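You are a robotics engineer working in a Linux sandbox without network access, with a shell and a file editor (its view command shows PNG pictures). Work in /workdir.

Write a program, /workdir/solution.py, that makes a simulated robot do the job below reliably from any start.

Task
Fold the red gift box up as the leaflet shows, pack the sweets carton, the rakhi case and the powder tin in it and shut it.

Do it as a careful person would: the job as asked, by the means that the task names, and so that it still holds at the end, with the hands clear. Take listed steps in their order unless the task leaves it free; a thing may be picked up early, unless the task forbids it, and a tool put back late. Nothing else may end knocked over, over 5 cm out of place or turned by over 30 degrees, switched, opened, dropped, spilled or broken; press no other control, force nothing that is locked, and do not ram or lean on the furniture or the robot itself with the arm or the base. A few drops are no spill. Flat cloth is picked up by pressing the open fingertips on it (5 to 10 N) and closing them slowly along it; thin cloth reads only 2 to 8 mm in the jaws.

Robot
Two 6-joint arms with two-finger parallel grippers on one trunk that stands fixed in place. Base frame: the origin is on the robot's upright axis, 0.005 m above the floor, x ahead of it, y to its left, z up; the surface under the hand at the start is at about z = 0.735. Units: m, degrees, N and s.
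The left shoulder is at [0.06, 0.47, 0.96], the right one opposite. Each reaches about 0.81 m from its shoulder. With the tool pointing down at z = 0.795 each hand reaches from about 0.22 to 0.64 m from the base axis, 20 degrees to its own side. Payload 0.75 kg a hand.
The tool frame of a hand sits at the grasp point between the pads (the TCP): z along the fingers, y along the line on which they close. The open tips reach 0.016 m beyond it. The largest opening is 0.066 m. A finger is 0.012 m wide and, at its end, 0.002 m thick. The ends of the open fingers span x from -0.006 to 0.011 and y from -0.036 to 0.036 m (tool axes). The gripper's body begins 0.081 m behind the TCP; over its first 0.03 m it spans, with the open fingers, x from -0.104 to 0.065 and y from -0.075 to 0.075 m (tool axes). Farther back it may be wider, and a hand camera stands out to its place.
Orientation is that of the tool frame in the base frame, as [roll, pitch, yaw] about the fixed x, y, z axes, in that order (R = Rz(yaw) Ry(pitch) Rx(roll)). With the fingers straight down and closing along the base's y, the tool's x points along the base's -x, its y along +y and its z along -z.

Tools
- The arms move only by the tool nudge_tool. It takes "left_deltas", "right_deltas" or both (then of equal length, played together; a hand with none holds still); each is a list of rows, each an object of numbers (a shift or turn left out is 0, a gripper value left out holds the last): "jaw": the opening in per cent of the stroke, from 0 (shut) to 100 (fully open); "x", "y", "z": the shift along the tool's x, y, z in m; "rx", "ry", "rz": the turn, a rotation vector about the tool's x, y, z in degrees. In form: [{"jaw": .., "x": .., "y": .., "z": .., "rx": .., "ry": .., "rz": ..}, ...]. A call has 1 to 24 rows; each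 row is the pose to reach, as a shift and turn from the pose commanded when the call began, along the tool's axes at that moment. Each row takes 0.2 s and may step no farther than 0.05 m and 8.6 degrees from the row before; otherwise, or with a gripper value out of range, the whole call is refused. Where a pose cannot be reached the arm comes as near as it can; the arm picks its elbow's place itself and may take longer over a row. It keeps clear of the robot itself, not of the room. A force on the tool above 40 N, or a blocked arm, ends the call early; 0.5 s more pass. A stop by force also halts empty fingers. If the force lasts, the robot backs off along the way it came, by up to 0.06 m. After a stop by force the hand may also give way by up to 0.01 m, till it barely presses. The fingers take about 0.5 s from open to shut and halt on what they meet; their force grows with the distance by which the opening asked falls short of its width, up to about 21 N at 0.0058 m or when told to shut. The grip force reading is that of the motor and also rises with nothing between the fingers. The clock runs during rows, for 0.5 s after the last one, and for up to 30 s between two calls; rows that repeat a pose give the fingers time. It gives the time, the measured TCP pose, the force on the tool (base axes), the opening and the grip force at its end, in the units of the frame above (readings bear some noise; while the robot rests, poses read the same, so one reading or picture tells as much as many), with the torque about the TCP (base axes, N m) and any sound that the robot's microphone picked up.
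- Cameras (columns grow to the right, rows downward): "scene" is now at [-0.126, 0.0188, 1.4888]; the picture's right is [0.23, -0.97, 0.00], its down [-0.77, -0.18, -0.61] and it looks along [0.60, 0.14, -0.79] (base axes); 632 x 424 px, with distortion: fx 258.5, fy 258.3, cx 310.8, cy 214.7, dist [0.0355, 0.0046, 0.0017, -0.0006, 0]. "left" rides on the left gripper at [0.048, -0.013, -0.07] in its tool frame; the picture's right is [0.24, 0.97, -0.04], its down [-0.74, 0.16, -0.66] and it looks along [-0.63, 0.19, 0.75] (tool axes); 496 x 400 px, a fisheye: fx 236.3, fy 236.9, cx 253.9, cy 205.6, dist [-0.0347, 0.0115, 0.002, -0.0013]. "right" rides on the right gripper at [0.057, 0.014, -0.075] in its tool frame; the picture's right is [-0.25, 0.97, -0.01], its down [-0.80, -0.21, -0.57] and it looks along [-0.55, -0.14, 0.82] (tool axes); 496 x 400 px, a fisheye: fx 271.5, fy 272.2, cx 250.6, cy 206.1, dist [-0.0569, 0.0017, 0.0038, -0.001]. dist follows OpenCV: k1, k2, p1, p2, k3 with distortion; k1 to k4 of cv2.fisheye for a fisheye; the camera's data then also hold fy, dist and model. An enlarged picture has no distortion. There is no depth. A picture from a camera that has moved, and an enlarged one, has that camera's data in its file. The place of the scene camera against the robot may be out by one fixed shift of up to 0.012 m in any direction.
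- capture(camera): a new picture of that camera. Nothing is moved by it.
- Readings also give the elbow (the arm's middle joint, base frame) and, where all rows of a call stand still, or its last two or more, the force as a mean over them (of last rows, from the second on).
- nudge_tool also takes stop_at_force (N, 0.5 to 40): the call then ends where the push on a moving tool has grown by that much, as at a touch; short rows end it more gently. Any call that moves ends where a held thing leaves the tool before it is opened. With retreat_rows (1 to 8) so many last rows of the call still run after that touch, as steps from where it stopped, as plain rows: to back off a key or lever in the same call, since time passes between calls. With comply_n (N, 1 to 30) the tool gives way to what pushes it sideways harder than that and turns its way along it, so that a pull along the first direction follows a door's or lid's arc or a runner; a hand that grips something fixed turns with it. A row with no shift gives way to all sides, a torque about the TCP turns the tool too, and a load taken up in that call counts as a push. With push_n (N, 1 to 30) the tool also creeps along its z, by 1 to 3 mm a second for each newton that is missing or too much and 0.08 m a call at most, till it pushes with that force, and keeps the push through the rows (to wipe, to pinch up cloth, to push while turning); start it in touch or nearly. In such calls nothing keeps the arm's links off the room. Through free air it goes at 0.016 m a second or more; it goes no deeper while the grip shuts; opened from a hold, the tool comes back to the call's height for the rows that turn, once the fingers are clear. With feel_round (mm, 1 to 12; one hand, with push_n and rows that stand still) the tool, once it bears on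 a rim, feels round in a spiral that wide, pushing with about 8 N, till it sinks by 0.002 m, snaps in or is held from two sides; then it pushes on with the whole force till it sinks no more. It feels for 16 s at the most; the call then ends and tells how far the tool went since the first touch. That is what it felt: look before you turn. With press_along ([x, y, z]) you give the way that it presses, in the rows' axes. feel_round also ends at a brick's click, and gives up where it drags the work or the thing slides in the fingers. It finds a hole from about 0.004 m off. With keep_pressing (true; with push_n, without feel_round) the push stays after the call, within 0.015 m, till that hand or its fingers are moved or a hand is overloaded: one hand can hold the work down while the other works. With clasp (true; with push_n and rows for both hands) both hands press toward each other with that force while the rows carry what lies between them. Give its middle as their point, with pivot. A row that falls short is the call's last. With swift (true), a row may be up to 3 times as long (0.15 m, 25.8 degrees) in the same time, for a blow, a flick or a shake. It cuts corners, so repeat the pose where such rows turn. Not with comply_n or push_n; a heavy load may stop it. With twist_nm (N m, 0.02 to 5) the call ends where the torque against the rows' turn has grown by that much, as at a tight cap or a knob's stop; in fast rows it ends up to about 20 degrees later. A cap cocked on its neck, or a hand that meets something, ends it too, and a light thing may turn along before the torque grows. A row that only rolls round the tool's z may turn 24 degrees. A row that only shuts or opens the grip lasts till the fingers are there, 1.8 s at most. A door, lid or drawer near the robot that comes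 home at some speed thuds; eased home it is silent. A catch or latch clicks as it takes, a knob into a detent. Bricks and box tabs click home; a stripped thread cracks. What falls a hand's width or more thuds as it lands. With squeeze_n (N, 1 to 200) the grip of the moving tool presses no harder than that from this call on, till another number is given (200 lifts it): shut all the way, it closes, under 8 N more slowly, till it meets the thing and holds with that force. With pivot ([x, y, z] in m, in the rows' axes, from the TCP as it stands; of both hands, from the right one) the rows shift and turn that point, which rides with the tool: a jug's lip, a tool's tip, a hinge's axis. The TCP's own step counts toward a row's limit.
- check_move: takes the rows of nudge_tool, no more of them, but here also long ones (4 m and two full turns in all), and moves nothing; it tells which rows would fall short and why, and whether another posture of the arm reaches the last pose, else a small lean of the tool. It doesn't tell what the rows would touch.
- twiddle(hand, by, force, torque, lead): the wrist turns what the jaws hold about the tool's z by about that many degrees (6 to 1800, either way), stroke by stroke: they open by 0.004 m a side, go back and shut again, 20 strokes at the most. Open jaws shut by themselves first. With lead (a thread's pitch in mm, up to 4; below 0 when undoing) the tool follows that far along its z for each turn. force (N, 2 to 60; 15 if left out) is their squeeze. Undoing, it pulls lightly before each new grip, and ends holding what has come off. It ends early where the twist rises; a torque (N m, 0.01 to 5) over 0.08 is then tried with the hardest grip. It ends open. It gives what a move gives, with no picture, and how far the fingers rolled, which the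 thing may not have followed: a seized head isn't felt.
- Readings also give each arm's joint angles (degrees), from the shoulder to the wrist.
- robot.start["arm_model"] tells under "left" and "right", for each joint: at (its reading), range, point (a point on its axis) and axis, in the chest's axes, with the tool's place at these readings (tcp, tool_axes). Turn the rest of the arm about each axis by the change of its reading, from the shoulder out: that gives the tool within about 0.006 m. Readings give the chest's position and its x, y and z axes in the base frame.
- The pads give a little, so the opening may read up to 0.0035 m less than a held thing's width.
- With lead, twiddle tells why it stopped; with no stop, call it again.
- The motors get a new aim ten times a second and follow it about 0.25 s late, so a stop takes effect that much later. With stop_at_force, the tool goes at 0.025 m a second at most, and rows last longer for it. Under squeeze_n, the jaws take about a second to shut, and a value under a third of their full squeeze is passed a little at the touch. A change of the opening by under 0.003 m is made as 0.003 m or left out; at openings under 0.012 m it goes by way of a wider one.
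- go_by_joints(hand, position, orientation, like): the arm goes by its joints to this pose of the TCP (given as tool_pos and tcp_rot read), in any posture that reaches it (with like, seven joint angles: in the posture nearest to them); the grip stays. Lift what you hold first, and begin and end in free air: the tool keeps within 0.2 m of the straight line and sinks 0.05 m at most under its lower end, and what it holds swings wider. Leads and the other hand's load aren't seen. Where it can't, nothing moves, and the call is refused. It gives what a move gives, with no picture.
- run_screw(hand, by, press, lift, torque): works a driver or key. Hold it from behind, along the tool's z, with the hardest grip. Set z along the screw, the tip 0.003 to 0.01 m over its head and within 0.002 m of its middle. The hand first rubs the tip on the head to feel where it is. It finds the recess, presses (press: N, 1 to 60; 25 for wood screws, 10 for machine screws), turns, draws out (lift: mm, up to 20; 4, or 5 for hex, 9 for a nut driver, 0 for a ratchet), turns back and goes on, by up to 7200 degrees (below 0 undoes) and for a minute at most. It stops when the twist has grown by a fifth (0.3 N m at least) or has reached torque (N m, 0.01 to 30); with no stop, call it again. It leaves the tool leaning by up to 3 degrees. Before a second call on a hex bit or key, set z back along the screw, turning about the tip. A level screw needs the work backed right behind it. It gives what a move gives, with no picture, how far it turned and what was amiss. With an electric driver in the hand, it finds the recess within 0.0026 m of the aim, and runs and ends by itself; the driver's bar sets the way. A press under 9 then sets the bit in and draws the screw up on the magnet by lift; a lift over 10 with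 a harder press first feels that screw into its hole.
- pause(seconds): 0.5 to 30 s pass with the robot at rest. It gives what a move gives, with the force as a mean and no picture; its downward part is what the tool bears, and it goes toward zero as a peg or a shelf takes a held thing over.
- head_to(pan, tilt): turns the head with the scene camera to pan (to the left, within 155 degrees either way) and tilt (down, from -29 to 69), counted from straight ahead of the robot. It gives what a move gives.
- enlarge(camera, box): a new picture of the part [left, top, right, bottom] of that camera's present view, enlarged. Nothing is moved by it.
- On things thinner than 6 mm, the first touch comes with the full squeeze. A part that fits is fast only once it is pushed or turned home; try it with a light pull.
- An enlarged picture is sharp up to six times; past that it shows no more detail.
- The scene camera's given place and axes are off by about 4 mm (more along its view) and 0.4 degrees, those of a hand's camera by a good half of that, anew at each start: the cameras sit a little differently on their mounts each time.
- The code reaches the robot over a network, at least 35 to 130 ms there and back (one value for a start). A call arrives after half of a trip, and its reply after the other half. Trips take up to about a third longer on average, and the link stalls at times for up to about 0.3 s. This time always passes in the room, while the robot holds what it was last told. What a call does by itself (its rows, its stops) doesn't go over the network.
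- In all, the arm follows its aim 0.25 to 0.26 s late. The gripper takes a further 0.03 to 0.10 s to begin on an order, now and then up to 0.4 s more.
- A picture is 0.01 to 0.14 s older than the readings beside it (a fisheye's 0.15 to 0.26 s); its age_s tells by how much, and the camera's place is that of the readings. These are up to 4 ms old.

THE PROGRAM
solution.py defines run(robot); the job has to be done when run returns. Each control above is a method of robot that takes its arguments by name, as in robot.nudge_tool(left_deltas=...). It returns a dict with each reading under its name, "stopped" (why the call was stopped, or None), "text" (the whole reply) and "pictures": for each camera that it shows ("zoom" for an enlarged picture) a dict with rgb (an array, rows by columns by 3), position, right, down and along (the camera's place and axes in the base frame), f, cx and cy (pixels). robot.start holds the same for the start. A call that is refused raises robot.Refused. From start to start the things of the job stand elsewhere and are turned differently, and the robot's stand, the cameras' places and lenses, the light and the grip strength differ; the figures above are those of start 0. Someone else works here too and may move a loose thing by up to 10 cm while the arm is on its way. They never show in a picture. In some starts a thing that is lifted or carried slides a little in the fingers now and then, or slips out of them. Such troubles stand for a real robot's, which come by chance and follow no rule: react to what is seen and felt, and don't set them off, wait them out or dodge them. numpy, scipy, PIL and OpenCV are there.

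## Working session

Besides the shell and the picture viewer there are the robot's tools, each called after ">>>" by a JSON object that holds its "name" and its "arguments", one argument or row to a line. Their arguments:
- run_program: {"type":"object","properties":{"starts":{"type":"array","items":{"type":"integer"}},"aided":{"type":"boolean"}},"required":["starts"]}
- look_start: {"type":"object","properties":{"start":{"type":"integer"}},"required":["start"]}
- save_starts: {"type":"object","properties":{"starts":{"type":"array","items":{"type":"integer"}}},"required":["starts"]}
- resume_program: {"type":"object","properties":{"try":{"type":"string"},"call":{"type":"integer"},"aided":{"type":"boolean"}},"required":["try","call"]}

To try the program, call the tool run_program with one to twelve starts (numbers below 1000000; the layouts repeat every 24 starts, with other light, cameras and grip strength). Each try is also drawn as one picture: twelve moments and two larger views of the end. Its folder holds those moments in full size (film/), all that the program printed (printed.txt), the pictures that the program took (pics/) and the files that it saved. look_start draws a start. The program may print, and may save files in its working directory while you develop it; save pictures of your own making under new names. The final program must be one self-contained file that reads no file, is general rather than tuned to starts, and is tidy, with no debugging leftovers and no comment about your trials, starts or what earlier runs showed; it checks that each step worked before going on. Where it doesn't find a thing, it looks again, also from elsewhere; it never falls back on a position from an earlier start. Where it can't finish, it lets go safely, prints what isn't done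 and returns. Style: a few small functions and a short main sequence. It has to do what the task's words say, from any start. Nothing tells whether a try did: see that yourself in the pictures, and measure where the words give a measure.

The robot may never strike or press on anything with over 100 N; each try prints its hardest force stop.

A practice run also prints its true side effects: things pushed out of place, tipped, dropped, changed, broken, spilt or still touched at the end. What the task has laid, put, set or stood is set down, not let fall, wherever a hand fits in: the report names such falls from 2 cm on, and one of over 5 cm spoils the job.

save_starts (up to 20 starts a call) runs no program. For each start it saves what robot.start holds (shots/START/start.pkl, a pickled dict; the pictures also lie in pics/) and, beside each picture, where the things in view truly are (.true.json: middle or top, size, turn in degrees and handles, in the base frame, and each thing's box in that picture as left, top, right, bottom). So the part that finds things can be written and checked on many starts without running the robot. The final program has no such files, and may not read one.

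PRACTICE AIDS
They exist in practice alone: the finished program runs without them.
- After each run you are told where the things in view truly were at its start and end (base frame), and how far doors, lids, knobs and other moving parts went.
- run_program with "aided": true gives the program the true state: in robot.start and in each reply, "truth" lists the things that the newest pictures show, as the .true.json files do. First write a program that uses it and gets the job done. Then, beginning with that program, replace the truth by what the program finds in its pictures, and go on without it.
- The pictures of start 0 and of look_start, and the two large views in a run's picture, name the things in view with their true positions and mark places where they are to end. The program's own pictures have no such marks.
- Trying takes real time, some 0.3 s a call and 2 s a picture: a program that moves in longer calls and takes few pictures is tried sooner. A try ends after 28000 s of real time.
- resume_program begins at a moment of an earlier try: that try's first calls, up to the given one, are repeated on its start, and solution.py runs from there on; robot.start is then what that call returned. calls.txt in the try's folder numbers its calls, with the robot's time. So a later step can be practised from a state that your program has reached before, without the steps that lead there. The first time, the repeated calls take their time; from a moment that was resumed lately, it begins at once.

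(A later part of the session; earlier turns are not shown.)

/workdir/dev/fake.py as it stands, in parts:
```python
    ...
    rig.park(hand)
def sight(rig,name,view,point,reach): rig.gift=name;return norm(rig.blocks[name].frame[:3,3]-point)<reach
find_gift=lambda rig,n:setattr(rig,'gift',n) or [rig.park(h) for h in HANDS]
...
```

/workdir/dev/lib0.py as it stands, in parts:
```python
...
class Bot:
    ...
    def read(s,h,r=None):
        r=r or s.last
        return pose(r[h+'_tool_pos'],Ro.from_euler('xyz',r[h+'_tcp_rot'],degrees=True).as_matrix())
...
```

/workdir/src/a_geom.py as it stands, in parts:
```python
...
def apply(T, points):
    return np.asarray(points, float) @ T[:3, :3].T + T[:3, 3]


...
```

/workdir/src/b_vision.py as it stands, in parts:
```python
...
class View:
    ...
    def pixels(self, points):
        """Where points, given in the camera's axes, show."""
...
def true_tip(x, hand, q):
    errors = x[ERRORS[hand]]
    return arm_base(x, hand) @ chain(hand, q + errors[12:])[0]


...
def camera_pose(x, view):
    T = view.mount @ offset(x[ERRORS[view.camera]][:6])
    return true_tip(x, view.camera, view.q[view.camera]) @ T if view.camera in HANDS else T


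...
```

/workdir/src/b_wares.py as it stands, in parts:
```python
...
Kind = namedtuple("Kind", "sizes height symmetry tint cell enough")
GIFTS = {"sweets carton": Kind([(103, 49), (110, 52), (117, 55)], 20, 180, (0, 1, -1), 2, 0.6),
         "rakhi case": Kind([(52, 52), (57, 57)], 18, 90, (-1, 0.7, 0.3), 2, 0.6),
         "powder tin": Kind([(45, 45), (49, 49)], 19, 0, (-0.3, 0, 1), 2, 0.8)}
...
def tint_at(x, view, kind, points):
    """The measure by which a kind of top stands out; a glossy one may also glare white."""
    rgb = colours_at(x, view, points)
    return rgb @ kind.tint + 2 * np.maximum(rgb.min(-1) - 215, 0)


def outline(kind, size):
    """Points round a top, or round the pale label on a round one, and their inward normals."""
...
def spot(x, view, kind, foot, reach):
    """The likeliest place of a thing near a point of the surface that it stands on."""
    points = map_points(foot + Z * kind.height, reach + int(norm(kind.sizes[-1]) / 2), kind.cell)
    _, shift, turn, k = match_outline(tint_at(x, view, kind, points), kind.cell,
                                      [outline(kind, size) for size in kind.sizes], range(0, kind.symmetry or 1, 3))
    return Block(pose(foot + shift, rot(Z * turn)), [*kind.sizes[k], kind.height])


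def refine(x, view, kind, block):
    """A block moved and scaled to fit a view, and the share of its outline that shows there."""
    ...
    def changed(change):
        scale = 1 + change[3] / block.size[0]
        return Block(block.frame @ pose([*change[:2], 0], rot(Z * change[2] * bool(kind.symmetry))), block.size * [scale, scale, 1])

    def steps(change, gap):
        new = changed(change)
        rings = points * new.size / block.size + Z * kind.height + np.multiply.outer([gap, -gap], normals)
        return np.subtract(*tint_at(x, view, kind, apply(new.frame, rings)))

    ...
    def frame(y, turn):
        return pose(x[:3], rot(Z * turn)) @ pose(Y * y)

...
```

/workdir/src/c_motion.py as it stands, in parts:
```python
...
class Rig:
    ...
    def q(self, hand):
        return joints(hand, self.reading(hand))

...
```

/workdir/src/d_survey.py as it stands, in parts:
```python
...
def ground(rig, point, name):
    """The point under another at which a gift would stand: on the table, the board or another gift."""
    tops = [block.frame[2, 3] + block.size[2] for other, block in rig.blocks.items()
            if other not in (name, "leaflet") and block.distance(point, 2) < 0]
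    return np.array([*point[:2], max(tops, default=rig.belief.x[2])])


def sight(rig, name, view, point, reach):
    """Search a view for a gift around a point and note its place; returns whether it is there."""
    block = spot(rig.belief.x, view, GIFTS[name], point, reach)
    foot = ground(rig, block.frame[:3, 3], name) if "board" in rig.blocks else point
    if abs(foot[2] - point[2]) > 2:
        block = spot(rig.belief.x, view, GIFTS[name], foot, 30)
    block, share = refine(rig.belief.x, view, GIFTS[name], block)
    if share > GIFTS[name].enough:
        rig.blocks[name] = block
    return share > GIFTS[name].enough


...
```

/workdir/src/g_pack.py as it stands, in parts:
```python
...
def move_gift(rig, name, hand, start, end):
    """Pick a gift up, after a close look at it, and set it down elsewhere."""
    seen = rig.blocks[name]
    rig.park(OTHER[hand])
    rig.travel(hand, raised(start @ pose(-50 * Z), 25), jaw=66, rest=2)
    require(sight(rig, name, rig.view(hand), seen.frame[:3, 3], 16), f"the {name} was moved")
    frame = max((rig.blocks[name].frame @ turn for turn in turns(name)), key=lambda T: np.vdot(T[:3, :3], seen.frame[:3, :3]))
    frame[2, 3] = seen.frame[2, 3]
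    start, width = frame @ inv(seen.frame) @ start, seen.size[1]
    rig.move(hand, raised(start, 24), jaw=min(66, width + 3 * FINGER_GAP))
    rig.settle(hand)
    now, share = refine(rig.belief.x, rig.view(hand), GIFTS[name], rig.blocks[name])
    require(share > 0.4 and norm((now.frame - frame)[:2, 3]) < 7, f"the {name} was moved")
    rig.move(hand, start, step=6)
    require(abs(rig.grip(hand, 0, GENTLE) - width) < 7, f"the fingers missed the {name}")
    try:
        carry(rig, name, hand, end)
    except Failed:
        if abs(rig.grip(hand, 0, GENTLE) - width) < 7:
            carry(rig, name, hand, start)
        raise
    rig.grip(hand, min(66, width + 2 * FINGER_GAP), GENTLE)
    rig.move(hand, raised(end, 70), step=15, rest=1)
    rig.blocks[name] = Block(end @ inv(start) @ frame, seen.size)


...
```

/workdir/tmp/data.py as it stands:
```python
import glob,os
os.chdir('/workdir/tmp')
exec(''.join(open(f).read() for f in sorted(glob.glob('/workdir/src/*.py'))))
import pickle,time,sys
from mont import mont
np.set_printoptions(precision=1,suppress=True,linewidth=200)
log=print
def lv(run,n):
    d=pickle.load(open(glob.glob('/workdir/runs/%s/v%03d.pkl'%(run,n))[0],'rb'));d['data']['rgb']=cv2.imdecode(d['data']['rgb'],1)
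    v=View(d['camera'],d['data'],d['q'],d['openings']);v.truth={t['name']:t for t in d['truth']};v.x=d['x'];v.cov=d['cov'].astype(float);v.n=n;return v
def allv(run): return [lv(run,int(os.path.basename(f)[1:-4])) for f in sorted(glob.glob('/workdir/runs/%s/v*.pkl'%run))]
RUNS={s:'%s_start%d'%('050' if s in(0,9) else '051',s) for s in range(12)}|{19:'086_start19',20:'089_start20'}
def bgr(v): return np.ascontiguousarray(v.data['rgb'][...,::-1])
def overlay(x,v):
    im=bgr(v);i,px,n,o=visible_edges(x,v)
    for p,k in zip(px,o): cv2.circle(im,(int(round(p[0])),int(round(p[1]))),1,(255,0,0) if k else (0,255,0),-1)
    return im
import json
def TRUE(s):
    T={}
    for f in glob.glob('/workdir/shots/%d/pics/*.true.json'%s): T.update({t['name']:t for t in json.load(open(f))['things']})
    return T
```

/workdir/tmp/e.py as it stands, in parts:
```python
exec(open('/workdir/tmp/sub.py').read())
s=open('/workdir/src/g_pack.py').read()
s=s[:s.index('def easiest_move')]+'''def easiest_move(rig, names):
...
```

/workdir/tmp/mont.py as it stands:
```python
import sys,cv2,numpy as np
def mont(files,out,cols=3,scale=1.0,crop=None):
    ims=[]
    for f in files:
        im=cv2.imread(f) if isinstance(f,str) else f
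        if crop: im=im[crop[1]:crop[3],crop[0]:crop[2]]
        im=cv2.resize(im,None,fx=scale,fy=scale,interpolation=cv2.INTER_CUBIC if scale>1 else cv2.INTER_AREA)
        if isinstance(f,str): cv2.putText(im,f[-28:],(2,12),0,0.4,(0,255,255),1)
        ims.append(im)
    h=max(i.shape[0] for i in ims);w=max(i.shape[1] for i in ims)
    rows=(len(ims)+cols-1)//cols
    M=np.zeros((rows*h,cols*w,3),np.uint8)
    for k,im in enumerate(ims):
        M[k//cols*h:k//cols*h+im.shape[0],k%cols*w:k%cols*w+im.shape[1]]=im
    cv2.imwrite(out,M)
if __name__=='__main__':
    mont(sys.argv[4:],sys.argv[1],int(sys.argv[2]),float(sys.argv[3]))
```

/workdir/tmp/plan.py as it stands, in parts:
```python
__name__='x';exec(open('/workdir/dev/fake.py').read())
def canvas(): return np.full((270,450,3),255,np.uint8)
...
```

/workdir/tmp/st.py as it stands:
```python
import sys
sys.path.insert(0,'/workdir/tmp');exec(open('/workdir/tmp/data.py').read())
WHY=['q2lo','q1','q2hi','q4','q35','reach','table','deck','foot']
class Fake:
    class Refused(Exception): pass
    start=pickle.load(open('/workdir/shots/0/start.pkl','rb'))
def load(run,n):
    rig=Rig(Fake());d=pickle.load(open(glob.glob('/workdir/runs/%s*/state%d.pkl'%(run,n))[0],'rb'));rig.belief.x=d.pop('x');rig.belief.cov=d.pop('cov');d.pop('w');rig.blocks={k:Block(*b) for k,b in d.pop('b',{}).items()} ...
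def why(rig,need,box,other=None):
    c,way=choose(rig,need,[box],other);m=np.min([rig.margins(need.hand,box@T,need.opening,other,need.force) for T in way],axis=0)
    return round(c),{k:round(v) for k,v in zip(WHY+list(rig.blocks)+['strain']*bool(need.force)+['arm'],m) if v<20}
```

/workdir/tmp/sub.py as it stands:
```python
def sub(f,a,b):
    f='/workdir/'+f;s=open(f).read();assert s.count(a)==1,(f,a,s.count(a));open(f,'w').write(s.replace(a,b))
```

>>> {"name": "run_program", "arguments": {
  "starts": [20,21],
  "aided": true
}}

```text
start 20: the program ran to its end; ended at 1326 s after 726 calls; force stops 0; side effects: none; picture: runs/090_start20/film.png
truly, at the start (base frame, m): red gift box middle [0.384, 0.011, 0.738], turned -166.0 degrees; sweets carton middle [0.43, 0.368, 0.755], turned 118.0 degrees; red gift box inside top [0.384, 0.01, 0.739], turned -166.0 degrees; rakhi case middle [0.363, 0.305, 0.755], turned 52.0 degrees; powder tin middle [0.292, 0.283, 0.756], turned 152.0 degrees; red gift box right side middle [0.27, -0.018, 0.738], turned to -0.0 degrees (shut 90.0, open 0.0); red gift box right front ear middle [0.245, 0.08, 0.738], turned to -0.0 degrees (shut 90.0, open 0.0); red gift box right back ear middle [0.295, -0.115, 0.738], turned to 0.0 degrees (shut 90.0, open 0.0); red gift box front wall middle [0.358, 0.109, 0.738], turned to -0.0 degrees (shut 90.0, open 0.0); red gift box wall top middle [0.351, 0.136, 0.738], turned to -0.0 degrees (shut 90.0, open 0.0); red gift box back wall middle [0.409, -0.086, 0.738], turned to -0.0 degrees (shut 90.0, open 0.0); red gift box inner wall middle [0.344, 0.163, 0.738], turned to -0.0 degrees (shut 90.0, open 0.0); red gift box left side middle [0.497, 0.04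, 0.738], turned to -0.0 degrees (shut 90.0, open 0.0); red gift box right lid wing middle [0.329, -0.211, 0.738], turned to 0.0 degrees (shut 90.0, open 0.0); red gift box left front ear middle [0.471, 0.139, 0.738], turned to -0.0 degrees (shut 90.0, open 0.0); red gift box lid middle [0.433, -0.18, 0.738], turned to 0.0 degrees (shut 90.0, open 0.0)
truly, at the end (base frame, m): red gift box middle [0.387, -0.167, 0.738], turned 179.0 degrees; sweets carton middle [0.386, -0.202, 0.749], turned -1.0 degrees; red gift box inside top [0.387, -0.168, 0.739], turned 179.0 degrees; rakhi case middle [0.356, -0.135, 0.748], turned 89.0 degrees; powder tin middle [0.422, -0.136, 0.75], turned -118.0 degrees; small project board middle [0.349, 0.316, 0.742], turned -63.0 degrees
truly, parts that move: red gift box right side turns from 90 (shut) to 0 (open) degrees: -0 at the start, -0 to 145.8 on the way, 89.2 at the end; red gift box right front ear turns from 90 (shut) to 0 (open) degrees: -0 at the start, -18.7 to 143.7 on the way, 89.6 at the end; red gift box right back ear turns from 90 (shut) to 0 (open) degrees: 0 at the start, -18.7 to 142.4 on the way, 88.1 at the end; red gift box front wall turns from 90 (shut) to 0 (open) degrees: -0 at the start, -2.7 to 90.6 on the way, 89.5 at the end; red gift box wall top turns from 90 (shut) to 0 (open) degrees: -0 at the start, -4.4 to 90.8 on the way, 88.5 at the end; red gift box back wall turns from 90 (shut) to 0 (open) degrees: -0 at the start, -2.2 to 90.5 on the way, 87.7 at the end; red gift box inner wall turns from 90 (shut) to 0 (open) degrees: -0 at the start, -0 to 127.2 on the way, 90.7 at the end; red gift box left side turns from 90 (shut) to 0 (open) degrees: -0 at the start, -0 to 142.9 on the way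, 89.2 at the end

start 21: the program ran to its end; ended at 1184 s after 688 calls; force stops 0; side effects: none; picture: runs/090_start21/film.png
truly, at the start (base frame, m): red gift box middle [0.418, -0.253, 0.733], turned -168.0 degrees; sweets carton middle [0.499, 0.034, 0.751], turned 57.0 degrees; red gift box inside top [0.418, -0.254, 0.734], turned -168.0 degrees; rakhi case middle [0.422, 0.099, 0.75], turned -70.0 degrees; powder tin middle [0.349, 0.131, 0.75], turned -102.0 degrees; small project board middle [0.425, 0.094, 0.736], turned -118.0 degrees; red gift box right side middle [0.303, -0.278, 0.733], turned to -0.0 degrees (shut 90.0, open 0.0); red gift box right front ear middle [0.282, -0.179, 0.733], turned to -0.0 degrees (shut 90.0, open 0.0); red gift box front wall middle [0.396, -0.155, 0.733], turned to -0.0 degrees (shut 90.0, open 0.0); red gift box wall top middle [0.39, -0.127, 0.733], turned to -0.0 degrees (shut 90.0, open 0.0); red gift box inner wall middle [0.385, -0.1, 0.733], turned to 0.0 degrees (shut 90.0, open 0.0); red gift box right back ear middle [0.325, -0.376, 0.733], turned to 0.0 degrees (shut 90.0, open 0.0); red gift box back wall middle [0.439, -0.352, 0.733], turned to -0.0 degrees (shut 90.0, open 0.0); red gift box left side middle [0.532, -0.229, 0.733], turned to -0.0 degrees (shut 90.0, open 0.0); red gift box left front ear middle [0.51, -0.129, 0.733], turned to -0.0 degrees (shut 90.0, open 0.0); red gift box left back ear middle [0.553, -0.326, 0.733], turned to 0.0 degrees (shut 90.0, open 0.0)
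truly, at the end (base frame, m): red gift box middle [0.368, -0.255, 0.733], turned 179.0 degrees; sweets carton middle [0.369, -0.291, 0.745], turned 179.0 degrees; red gift box inside top [0.368, -0.256, 0.734], turned 179.0 degrees; rakhi case middle [0.34, -0.226, 0.743], turned -1.0 degrees; powder tin middle [0.405, -0.228, 0.743], turned -11.0 degrees; red gift box right back ear middle [0.304, -0.327, 0.759], turned to 89.5 degrees (shut 90.0, open 0.0); red gift box back wall middle [0.367, -0.331, 0.759], turned to 87.7 degrees (shut 90.0, open 0.0); red gift box left back ear middle [0.431, -0.328, 0.759], turned to 89.5 degrees (shut 90.0, open 0.0); red gift box lid middle [0.368, -0.261, 0.785], turned to 92.2 degrees (shut 90.0, open 0.0); red gift box right lid wing middle [0.28, -0.256, 0.765], turned to 89.0 degrees (shut 90.0, open 0.0); red gift box right side middle [0.277, -0.254, 0.759], turned to 89.3 degrees (shut 90.0, open 0.0)
truly, parts that move: red gift box right side turns from 90 (shut) to 0 (open) degrees: -0 at the start, -0 to 143.4 on the way, 89.3 at the end; red gift box right front ear turns from 90 (shut) to 0 (open) degrees: -0 at the start, -11.7 to 142.6 on the way, 89.6 at the end; red gift box front wall turns from 90 (shut) to 0 (open) degrees: -0 at the start, -0.9 to 90.6 on the way, 89.5 at the end; red gift box wall top turns from 90 (shut) to 0 (open) degrees: -0 at the start, -4.4 to 91.7 on the way, 90.4 at the end; red gift box inner wall turns from 90 (shut) to 0 (open) degrees: 0 at the start, 0 to 126.2 on the way, 88.8 at the end; red gift box right back ear turns from 90 (shut) to 0 (open) degrees: 0 at the start, -11.7 to 142.3 on the way, 89.5 at the end; red gift box back wall turns from 90 (shut) to 0 (open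) degrees: -0 at the start, -2.8 to 87.7 on the way, 87.7 at the end; red gift box left side turns from 90 (shut) to 0 (open) degrees: -0 at the start, -0 to 142.3 on the way, 89.2 at the end
```

```bash
cd /workdir && ./lm 090_start20 2 170; ./ll 090_start20 200 | sed -n 2,9p;  ./ll 090_start20 230 | tail -7; echo; ./lm 090_start21 1 170; grep found runs/090_start21/log.txt | tail -7
```

```text
 look 52 0.89 [387.4 11. 14.2] (385, 12, 738, 14, 0) ns 23/19.5
 look 66 0.74 [388.5 11.6 14.1] (386, 13, 738, 14, 0) ns 33/30.9
MISHAP stopped in row 19 (right hand) the held thing left the tool [rock_s, follow, move]
== saved 76 mishap t=126
 look 162 0.74 [394.7 -40.3 6.3] (392, -39, 738, 6, 0) nfe -6/-6.5
 look 187 0.87 [372.5 -81.9 -3.2] (370, -81, 738, -3, 0) fs 19/19.1
MISHAP stopped in row 22 (right hand) the held thing left the tool [rock_s, follow, move]
== saved 197 mishap t=343
 grip move_gift l 0 [ 97.9 514.1 11.3] [146.7 533.3 11.2] w52.4 F15.5 [ 1 -1 4]
 grip move_gift r 0 [-64.3 191. 1.7] [-31.4 150.2 1.9] w52.4 F15.2 [2 2 4]
MISHAP the rakhi case was moved [move_gift, require]
== saved 591 mishap t=1110
 look 52 0.89 [387.4 11. 14.2] (385, 12, 738, 14, 0) ns 23/19.5
 look 66 0.74 [388.5 11.6 14.1] (386, 13, 738, 14, 0) ns 33/30.9
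 !! 73 stopped in row 19 (right hand) the held thing left the tool
MISHAP stopped in row 19 (right hand) the held thing left the tool [rock_s, follow, move]
== saved 76 mishap t=126
 look 100 0.76 [389.2 11.6 14.4] (387, 12, 738, 15, 0) ns 41/39.5
 look 115 0.82 [389.8 12. 14.7] (387, 13, 738, 15, 0) ns 50/47.9
 look 129 0.63 [392. 13.2 14.9] (389, 14, 738, 15, 0) ns 79/77.7
 found 685 r [-33. 31. 2.] true s[ 0 -36 10]-0/0 r[-31 31 9]90/0 p[35 31 11]-118/0
 found 686 p [36. 31. 2.] true s[ 0 -36 10]-0/0 r[-31 31 9]90/0 p[35 31 11]-118/0
== saved 686 next step 8 t=1247
 slide [ 386.4 -165.9] -1
 look 719 0.71 [ 386.6 -166.2 -0.8] (387, -167, 738, -1, 0) back 88/87.7 lid 91/91.9 flap 89/87.8 fbe 90/89.5 nbe 89/?
== saved 721 next step 9 t=1312
 726 end {} (387, -167, 738, -1, 0)

 grip move_gift r 0 [196.8 276.2 16.6] [232.7 241.4 16.7] w50.0 F14.1 [-11 -10 3]
MISHAP the sweets carton was moved [move_gift, require]
== saved 506 mishap t=907
 grip move_gift r 0 [ 12.2 247.4 3.5] [ 2.3 194.8 3.5] w53.6 F15.0 [-2 -4 3]
MISHAP the powder tin was moved [move_gift, require]
== saved 578 mishap t=1010
MISHAP the powder tin was moved [move_gift, require]
== saved 588 mishap t=1024
MISHAP the powder tin was moved [move_gift, require]
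== saved 598 mishap t=1037
  found 606 p [ 83. 379.   9.] true s[  1 -37  13]180/0 r[-29  28  11]-0/0 p[ 89 378  18]-113/0
  found 625 s [  1. -37.   2.] true s[  1 -37  13]180/0 r[-29  28  11]-0/0 p[ 12 221   9]-112/0
  found 626 r [-30.  28.   2.] true s[  1 -37  13]180/0 r[-29  28  11]-0/0 p[ 12 221   9]-112/0
  found 627 p [ 10. 220.   0.] true s[  1 -37  13]180/0 r[-29  28  11]-0/0 p[ 12 221   9]-112/0
  found 646 s [  1. -37.   2.] true s[  1 -37  13]180/0 r[-29  28  11]-0/0 p[36 27 11]-10/0
  found 647 r [-30.  29.   2.] true s[  1 -37  13]180/0 r[-29  28  11]-0/0 p[36 27 11]-10/0
  found 648 p [35. 27.  2.] true s[  1 -37  13]180/0 r[-29  28  11]-0/0 p[36 27 11]-10/0
```

```bash
cd /workdir && sed -n 46,85p src/b_wares.py; grep "found.* p \[" runs/090_start21/log.txt | cut -c1-120; ls runs/090_start21/v5[7-9]*.pkl runs/090_start21/v6[01]*.pkl | xargs -n1 basename | tr '\n' ' '; cat > tmp/a4.py <<'E'
exec(open('/workdir/tmp/st.py').read())
rig=load('090_start21',578);name='powder tin';ims=[]
for n in range(570,616):
    try: v=lv('090_start21',n)
    except IndexError: continue
    if v.camera=='scene' and n not in(574,): continue
    t=v.truth.get(name);rig.belief.x=v.x
    if not t: continue
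    p=1000*np.array(t['centre']);p[2]=ground(rig,p,name)[2]
    b=spot(v.x,v,GIFTS[name],p,16);b2,s=refine(v.x,v,GIFTS[name],b);print(n,v.camera,p,1000*np.array(t['size']),b.frame[:3,3],b.size,b2.frame[:3,3],b2.size,s)
    im=bgr(v)
    for u in v.pixels(apply(inv(camera_pose(v.x,v))@b2.frame,outline(GIFTS[name],b2.size)[0]+Z*b2.size[2])): cv2.circle(im,(int(u[0]),int(u[1])),1,(255,0,0),-1)
    cv2.imwrite('/workdir/tmp/t%d.png'%n,im);ims.append('/workdir/tmp/t%d.png'%n)
os.system('python3 /workdir/tmp/mont.py /workdir/tmp/m.png 3 0.7 '+' '.join(ims[:6]))
E
python3 tmp/a4.py
```

```text
def spot(x, view, kind, foot, reach):
    """The likeliest place of a thing near a point of the surface that it stands on."""
    points = map_points(foot + Z * kind.height, reach + int(norm(kind.sizes[-1]) / 2), kind.cell)
    _, shift, turn, k = match_outline(tint_at(x, view, kind, points), kind.cell,
                                      [outline(kind, size) for size in kind.sizes], range(0, kind.symmetry or 1, 3))
    return Block(pose(foot + shift, rot(Z * turn)), [*kind.sizes[k], kind.height])


def refine(x, view, kind, block):
    """A block moved and scaled to fit a view, and the share of its outline that shows there."""
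    points, normals = outline(kind, block.size)

    def changed(change):
        scale = 1 + change[3] / block.size[0]
        return Block(block.frame @ pose([*change[:2], 0], rot(Z * change[2] * bool(kind.symmetry))), block.size * [scale, scale, 1])

    def steps(change, gap):
        new = changed(change)
        rings = points * new.size / block.size + Z * kind.height + np.multiply.outer([gap, -gap], normals)
        return np.subtract(*tint_at(x, view, kind, apply(new.frame, rings)))

    def misfit(change, gaps):
        return -sum((s / (abs(s) + 20)).mean() for s in (steps(change, gap) for gap in gaps)) + (change[3] / 30) ** 2

    change = np.zeros(4)
    for gaps in (4, 2), (2, 0.7):
        change = minimize(misfit, change, (gaps,), "Nelder-Mead",
                          options={"initial_simplex": change + gaps[1] * np.eye(5, 4), "xatol": 0.05, "fatol": 1e-3}).x
    return changed(change), (steps(change, 1.5) > 10).mean()


def find_leaflet(x, view):
    """The leaflet, a pale board that stands behind the box, as a block that leans back from its foot; or None."""
    centre, cell = np.array([680, x[1], x[2]]), 3
    rgb = colours_at(x, view, map_points(centre, 450, cell))
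    pale = 200 * rgb[..., 2] / (rgb.max(-1) + 1)
    pale[cv2.dilate(np.uint8(redness(rgb) > view.red), np.ones((3, 3))) > 0] = np.nan
    foot = grid([0], np.arange(-LEAFLET[1] / 2, LEAFLET[1] / 2, 2))[0]
  found 477 p [ 82. 379.   9.] true s[217 254  19]46/0 r[154 333  18]-81/0 p[ 89 378  18]-113/0
  found 499 p [ 83. 379.   9.] true s[ 28 177  11]169/0 r[154 333  18]-81/0 p[ 89 378  18]-113/0
  found 514 p [ 83. 379.   9.] true s[ -7 225  11]167/0 r[155 333  18]-81/0 p[ 89 378  18]-113/0
  found 534 p [ 83. 379.   9.] true s[  1 -37  13]180/0 r[155 333  18]-81/0 p[ 89 378  18]-113/0
  found 554 p [ 83. 378.   9.] true s[  1 -37  13]180/0 r[ 11 221   9]-101/0 p[ 89 378  18]-113/0
  found 576 p [ 83. 378.   9.] true s[  1 -37  13]180/0 r[-29  28  11]-0/0 p[ 89 378  18]-113/0
  found 586 p [ 83. 379.   9.] true s[  1 -37  13]180/0 r[-29  28  11]-0/0 p[ 89 378  18]-113/0
  found 596 p [ 83. 379.   9.] true s[  1 -37  13]180/0 r[-29  28  11]-0/0 p[ 89 378  18]-113/0
  found 606 p [ 83. 379.   9.] true s[  1 -37  13]180/0 r[-29  28  11]-0/0 p[ 89 378  18]-113/0
  found 627 p [ 10. 220.   0.] true s[  1 -37  13]180/0 r[-29  28  11]-0/0 p[ 12 221   9]-112/0
  found 648 p [35. 27.  2.] true s[  1 -37  13]180/0 r[-29  28  11]-0/0 p[36 27 11]-10/0
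v573.pkl v574.pkl v575.pkl v576.pkl v578.pkl v583.pkl v584.pkl v585.pkl v586.pkl v588.pkl v593.pkl v594.pkl v595.pkl v596.pkl v598.pkl v603.pkl v604.pkl v605.pkl v606.pkl v608.pkl v612.pkl 574 scene [349.  131.  741.5] [50. 50. 19.] [321.  103.  741.5] [49. 49. 19.] [323.7 103.  741.5] [49. 49. 19.] 0.0
578 left [349.  131.  741.5] [50. 50. 19.] [345.  133.  741.5] [49. 49. 19.] [346.  132.2 741.5] [50.1 50.1 19. ] 0.7666666666666667
588 left [349.  131.  741.5] [50. 50. 19.] [345.  133.  741.5] [49. 49. 19.] [346.3 132.3 741.5] [50.5 50.5 19. ] 0.7833333333333333
598 left [349.  131.  741.5] [50. 50. 19.] [347.  133.  741.5] [49. 49. 19.] [346.5 132.4 741.5] [50.6 50.6 19. ] 0.7666666666666667
608 left [349.  131.  741.5] [50. 50. 19.] [345.  133.  741.5] [49. 49. 19.] [346.8 129.5 741.5] [47.3 47.3 19. ] 0.8333333333333334
612 left [349.  131.  741.5] [50. 50. 19.] [345.  131.  741.5] [49. 49. 19.] [344.7 130.8 741.5] [50.1 50.1 19. ] 0.7833333333333333
```

View /workdir/tmp/m.png

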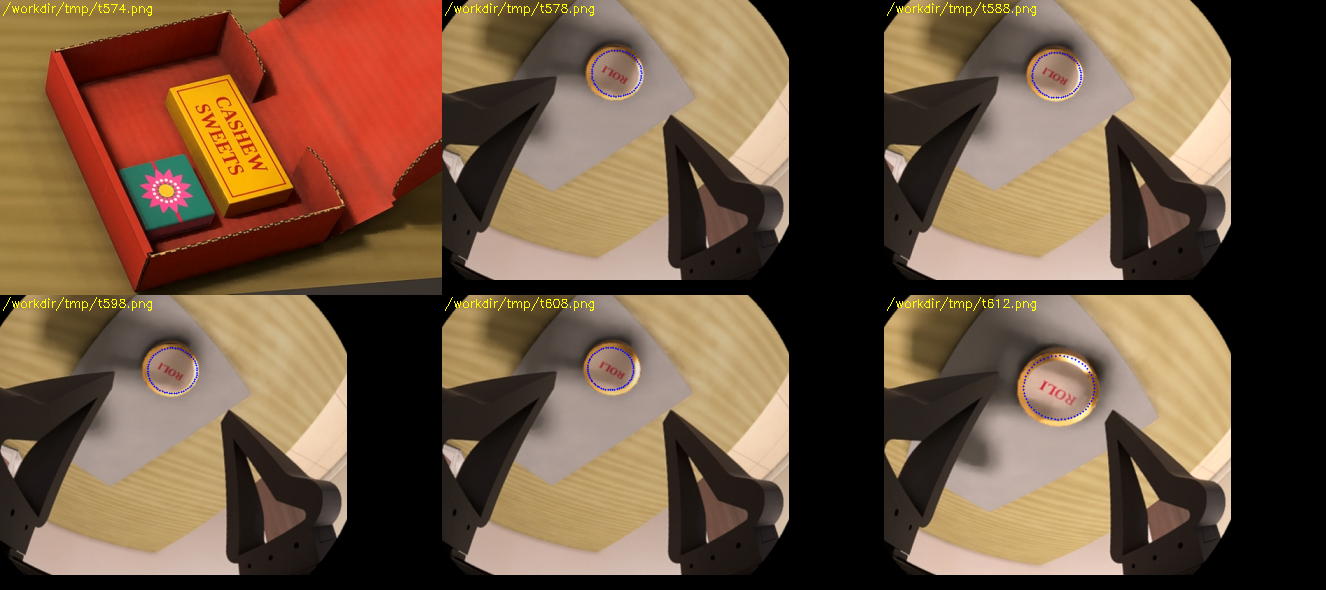

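```bash
cd /workdir && cat > tmp/a5.py <<'E'
exec(open('/workdir/tmp/st.py').read())
R=[]
for run in sorted(glob.glob('/workdir/runs/08[2367]*')+glob.glob('/workdir/runs/09*')):
    run=os.path.basename(run);ns=sorted(int(f.split('state')[-1][:-4]) for f in glob.glob('/workdir/runs/%s/state*'%run))
    if not ns: continue
    rig=load(run,ns[-1]);rig.blocks={'board':rig.blocks['board']}
    fs=sorted(glob.glob('/workdir/runs/%s/v*.pkl'%run))
    for f in fs:
        n=int(os.path.basename(f)[1:-4])
        if 40<n<400: continue
        v=lv(run,n);rig.belief.x=v.x
        for name,k in GIFTS.items():
            t=v.truth.get(name)
            if not t: continue
            p=1000*np.array(t['centre']);p[2]=ground(rig,p,name)[2]
            c=apply(inv(camera_pose(v.x,v)),p);u=v.pixels(c)
            if v.camera=='scene':
                if v.data['f']<1200 or norm(u-np.array(v.rgb.shape[1::-1])/2)>60: continue
            elif n<400 or norm((true_tip(v.x,v.camera,v.q[v.camera])[:3,3]-p)[:2])>35: continue
            b,s=refine(v.x,v,k,spot(v.x,v,k,p,25))
            false=[]
            for d in ((90,0,0),(0,90,0),(0,-90,0),(-90,0,0)) if v.camera=='scene' and n%3==0 else ():
                b2,s2=refine(v.x,v,k,spot(v.x,v,k,p+d,40));false.append(s2)
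            R.append((name,v.camera=='scene',s,norm((b.frame[:3,3]-p)[:2]),b.size[1]-1000*min(t['size'][:2]),max(false,default=0),run,n))
for name,sc in product(GIFTS,(1,0)):
    r=[a for a in R if a[:2]==(name,sc)];A=np.array([a[2:6] for a in r])
    print(name,'head' if sc else 'hand',len(r),'share',np.round(100*np.percentile(A[:,0],[0,2,10,50])),'err',np.percentile(A[:,1],[50,95,100]),'size',np.percentile(A[:,2],[0,50,100]),'false',round(A[:,3].max(),2),[(round(a[2],2),*a[6:]) for a in sorted(r,key=lambda a:a[2])[:2]])
E
time python3 tmp/a5.py
```

```text
sweets carton head 73 share [ 89.  90.  97. 100.] err [ 2.6  8.1 10.5] size [-1.1 -0.3  0.3] false 0.61 [(np.float64(0.89), '082_start3', 517), (np.float64(0.9), '082_start4', 523)]
sweets carton hand 48 share [ 89.  90.  92. 100.] err [2.7 7.4 7.8] size [-4.  -0.3  1.1] false 0.0 [(np.float64(0.89), '083_start8', 497), (np.float64(0.9), '086_start19', 513)]
rakhi case head 77 share [66. 81. 95. 97.] err [ 3.   7.7 10.4] size [-2.1 -0.4  0.8] false 0.79 [(np.float64(0.66), '082_start10', 562), (np.float64(0.81), '083_start1', 619)]
rakhi case hand 49 share [89. 95. 95. 97.] err [2.7 6.3 8.4] size [-2.5 -0.9  0.3] false 0.0 [(np.float64(0.89), '083_start8', 539), (np.float64(0.95), '082_start3', 522)]
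powder tin head 74 share [ 93.  99. 100. 100.] err [ 3.5  8.6 10.7] size [-1.9 -0.4  4.6] false 0.67 [(np.float64(0.93), '083_start1', 661), (np.float64(0.98), '082_start4', 606)]
powder tin hand 71 share [38. 39. 47. 92.] err [ 4.8 33.1 46.4] size [-10.8  -0.4   6.2] false 0.0 [(np.float64(0.38), '083_start1', 698), (np.float64(0.38), '083_start8', 619)]
real	1m46.764s
user	1m37.021s
sys	0m2.015s
```

```bash
cd /workdir && python3 - <<'E'
s=open('tmp/a5.py').read()
s=s.replace("false.append(s2)","false.append(s2);s2>.55 and show(v,name,b2,s2,run,n)").replace("            R.append(","            if s<.85 and v.camera=='scene': show(v,name,b,s,run,n)\n            R.append(").replace("elif n<400 or","elif 1 or")
s=s.replace("R=[]\n","""R=[];IM=[]
def show(v,name,b,s,run,n):
    im=bgr(v)
    for u in v.pixels(apply(inv(camera_pose(v.x,v))@b.frame,outline(GIFTS[name],b.size)[0]+Z*b.size[2])): cv2.circle(im,(int(u[0]),int(u[1])),2,(255,0,0),-1)
    f='/workdir/tmp/u%s_%s_%d_%d.png'%(name[0],run[:3]+run[9:],n,100*s);cv2.imwrite(f,im);IM.append((s,f))
""")
s=s[:s.index("for name,sc in")]+"print([f[13:-4] for s,f in IM]);os.system('python3 /workdir/tmp/mont.py /workdir/tmp/m.png 4 0.5 '+' '.join(f for s,f in sorted(IM)[::-1][:8]))\n"
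open('tmp/a6.py','w').write(s)
E
python3 tmp/a6.py
```

```text
['ur_08210_30_56', 'ur_08210_562_66', 'up_08210_618_58', 'ur_0823_30_62', 'ur_0823_519_62', 'up_0824_606_66', 'ur_0828_30_55', 'ur_0831_30_59', 'ur_0831_30_62', 'us_0831_546_60', 'ur_0831_619_81', 'ur_08310_30_56', 'us_08311_537_57', 'up_08311_624_63', 'up_08311_642_65', 'ur_0835_30_60', 'ur_0835_587_81', 'up_0835_609_58', 'ur_0837_528_59', 'ur_0838_30_55', 'ur_08619_30_79', 'up_08619_489_60', 'up_08619_510_58', 'us_08619_588_56', 'ur_08619_636_69']
```

View /workdir/tmp/m.png

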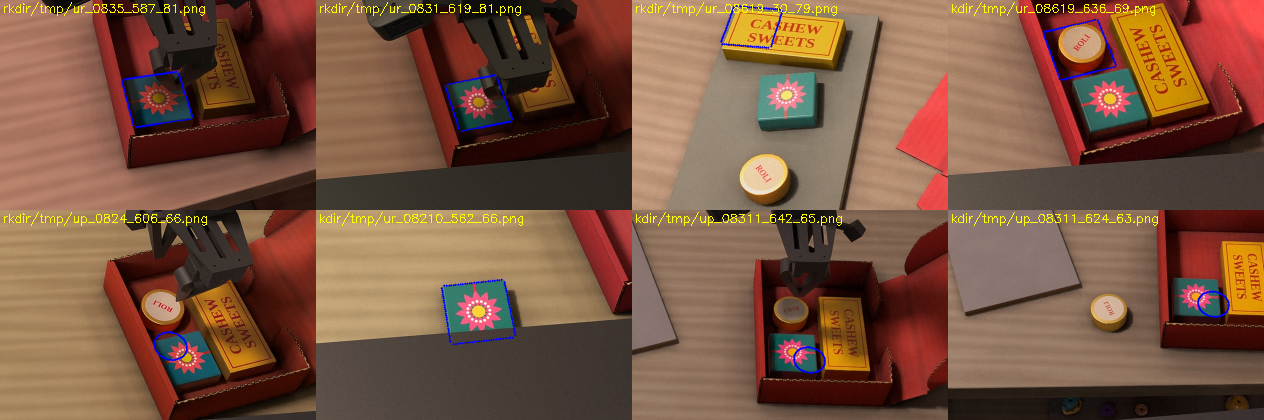

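```bash
cd /workdir && python3 - <<'E'
exec(open('tmp/sub.py').read())
sub('src/b_wares.py','''    def steps(change, gap):
''','''    def either_side(change, gap):
''')
sub('src/b_wares.py','''        return np.subtract(*tint_at(x, view, kind, apply(new.frame, rings)))
''','''        return tint_at(x, view, kind, apply(new.frame, rings))
''')
sub('src/b_wares.py','''        return -sum((s / (abs(s) + 20)).mean() for s in (steps(change, gap) for gap in gaps)) + (change[3] / 30) ** 2
''','''        steps = [np.subtract(*either_side(change, gap)) for gap in gaps]
        return -sum((step / (abs(step) + 20)).mean() for step in steps) + (change[3] / 30) ** 2
''')
sub('src/b_wares.py','''    return changed(change), (steps(change, 1.5) > 10).mean()
''','''    inside, outside = either_side(change, 1.5)
    return changed(change), (inside > np.maximum(outside + 10, 0)).mean()
''')
sub('src/b_wares.py','(0, 1, -1), 2, 0.6)','(0, 1, -1), 2, 0.7)')
sub('src/d_survey.py','''def sight(rig, name, view, point, reach):
    """Search a view for a gift around a point and note its place; returns whether it is there."""
''','''def sight(rig, name, view, point, reach, slack=0):
    """Search a view for a gift around a point and note its place; returns whether enough of it, less some slack, shows there."""
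''')
sub('src/d_survey.py','''    if share > GIFTS[name].enough:
        rig.blocks[name] = block
    return share > GIFTS[name].enough
''','''    if found := share > GIFTS[name].enough - slack:
        rig.blocks[name] = block
    return found
''')
sub('src/g_pack.py','seen.frame[:3, 3], 16), f','seen.frame[:3, 3], 16, slack=0.15), f')
sub('dev/fake.py','def sight(rig,name,view,point,reach):','def sight(rig,name,view,point,reach,slack=0):')
E
python3 tmp/a5.py
```

```text
sweets carton head 73 share [ 89.  90.  97. 100.] err [ 2.6  8.1 10.5] size [-1.1 -0.3  0.3] false 0.61 [(np.float64(0.89), '082_start3', 517), (np.float64(0.9), '082_start4', 523)]
sweets carton hand 48 share [ 89.  90.  92. 100.] err [2.7 7.4 7.8] size [-4.  -0.3  1.1] false 0.0 [(np.float64(0.89), '083_start8', 497), (np.float64(0.9), '086_start19', 513)]
rakhi case head 77 share [53. 66. 81. 96.] err [ 3.   7.7 10.4] size [-2.1 -0.4  0.8] false 0.35 [(np.float64(0.53), '083_start5', 587), (np.float64(0.66), '082_start10', 562)]
rakhi case hand 49 share [88. 92. 95. 97.] err [2.7 6.3 8.4] size [-2.5 -0.9  0.3] false 0.0 [(np.float64(0.88), '083_start8', 539), (np.float64(0.92), '090_start20', 586)]
powder tin head 74 share [ 93.  99. 100. 100.] err [ 3.5  8.6 10.7] size [-1.9 -0.4  4.6] false 0.6 [(np.float64(0.93), '083_start1', 661), (np.float64(0.98), '082_start4', 606)]
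powder tin hand 71 share [20. 28. 42. 92.] err [ 4.8 33.1 46.4] size [-10.8  -0.4   6.2] false 0.0 [(np.float64(0.2), '083_start8', 619), (np.float64(0.27), '082_start3', 630)]
```

```bash
cd /workdir && python3 - <<'E'
exec(open('tmp/sub.py').read())
sub('src/b_wares.py','np.maximum(outside + 10, 0)','np.maximum(outside + 10, -25)')
E
python3 tmp/a5.py | grep case | cut -c1-120; ./rs - 99 4
```

```text
rakhi case head 77 share [62. 74. 95. 97.] err [ 3.   7.7 10.4] size [-2.1 -0.4  0.8] false 0.62 [(np.float64(0.62), '08
rakhi case hand 49 share [89. 95. 95. 97.] err [2.7 6.3 8.4] size [-2.5 -0.9  0.3] false 0.0 [(np.float64(0.89), '083_st
```

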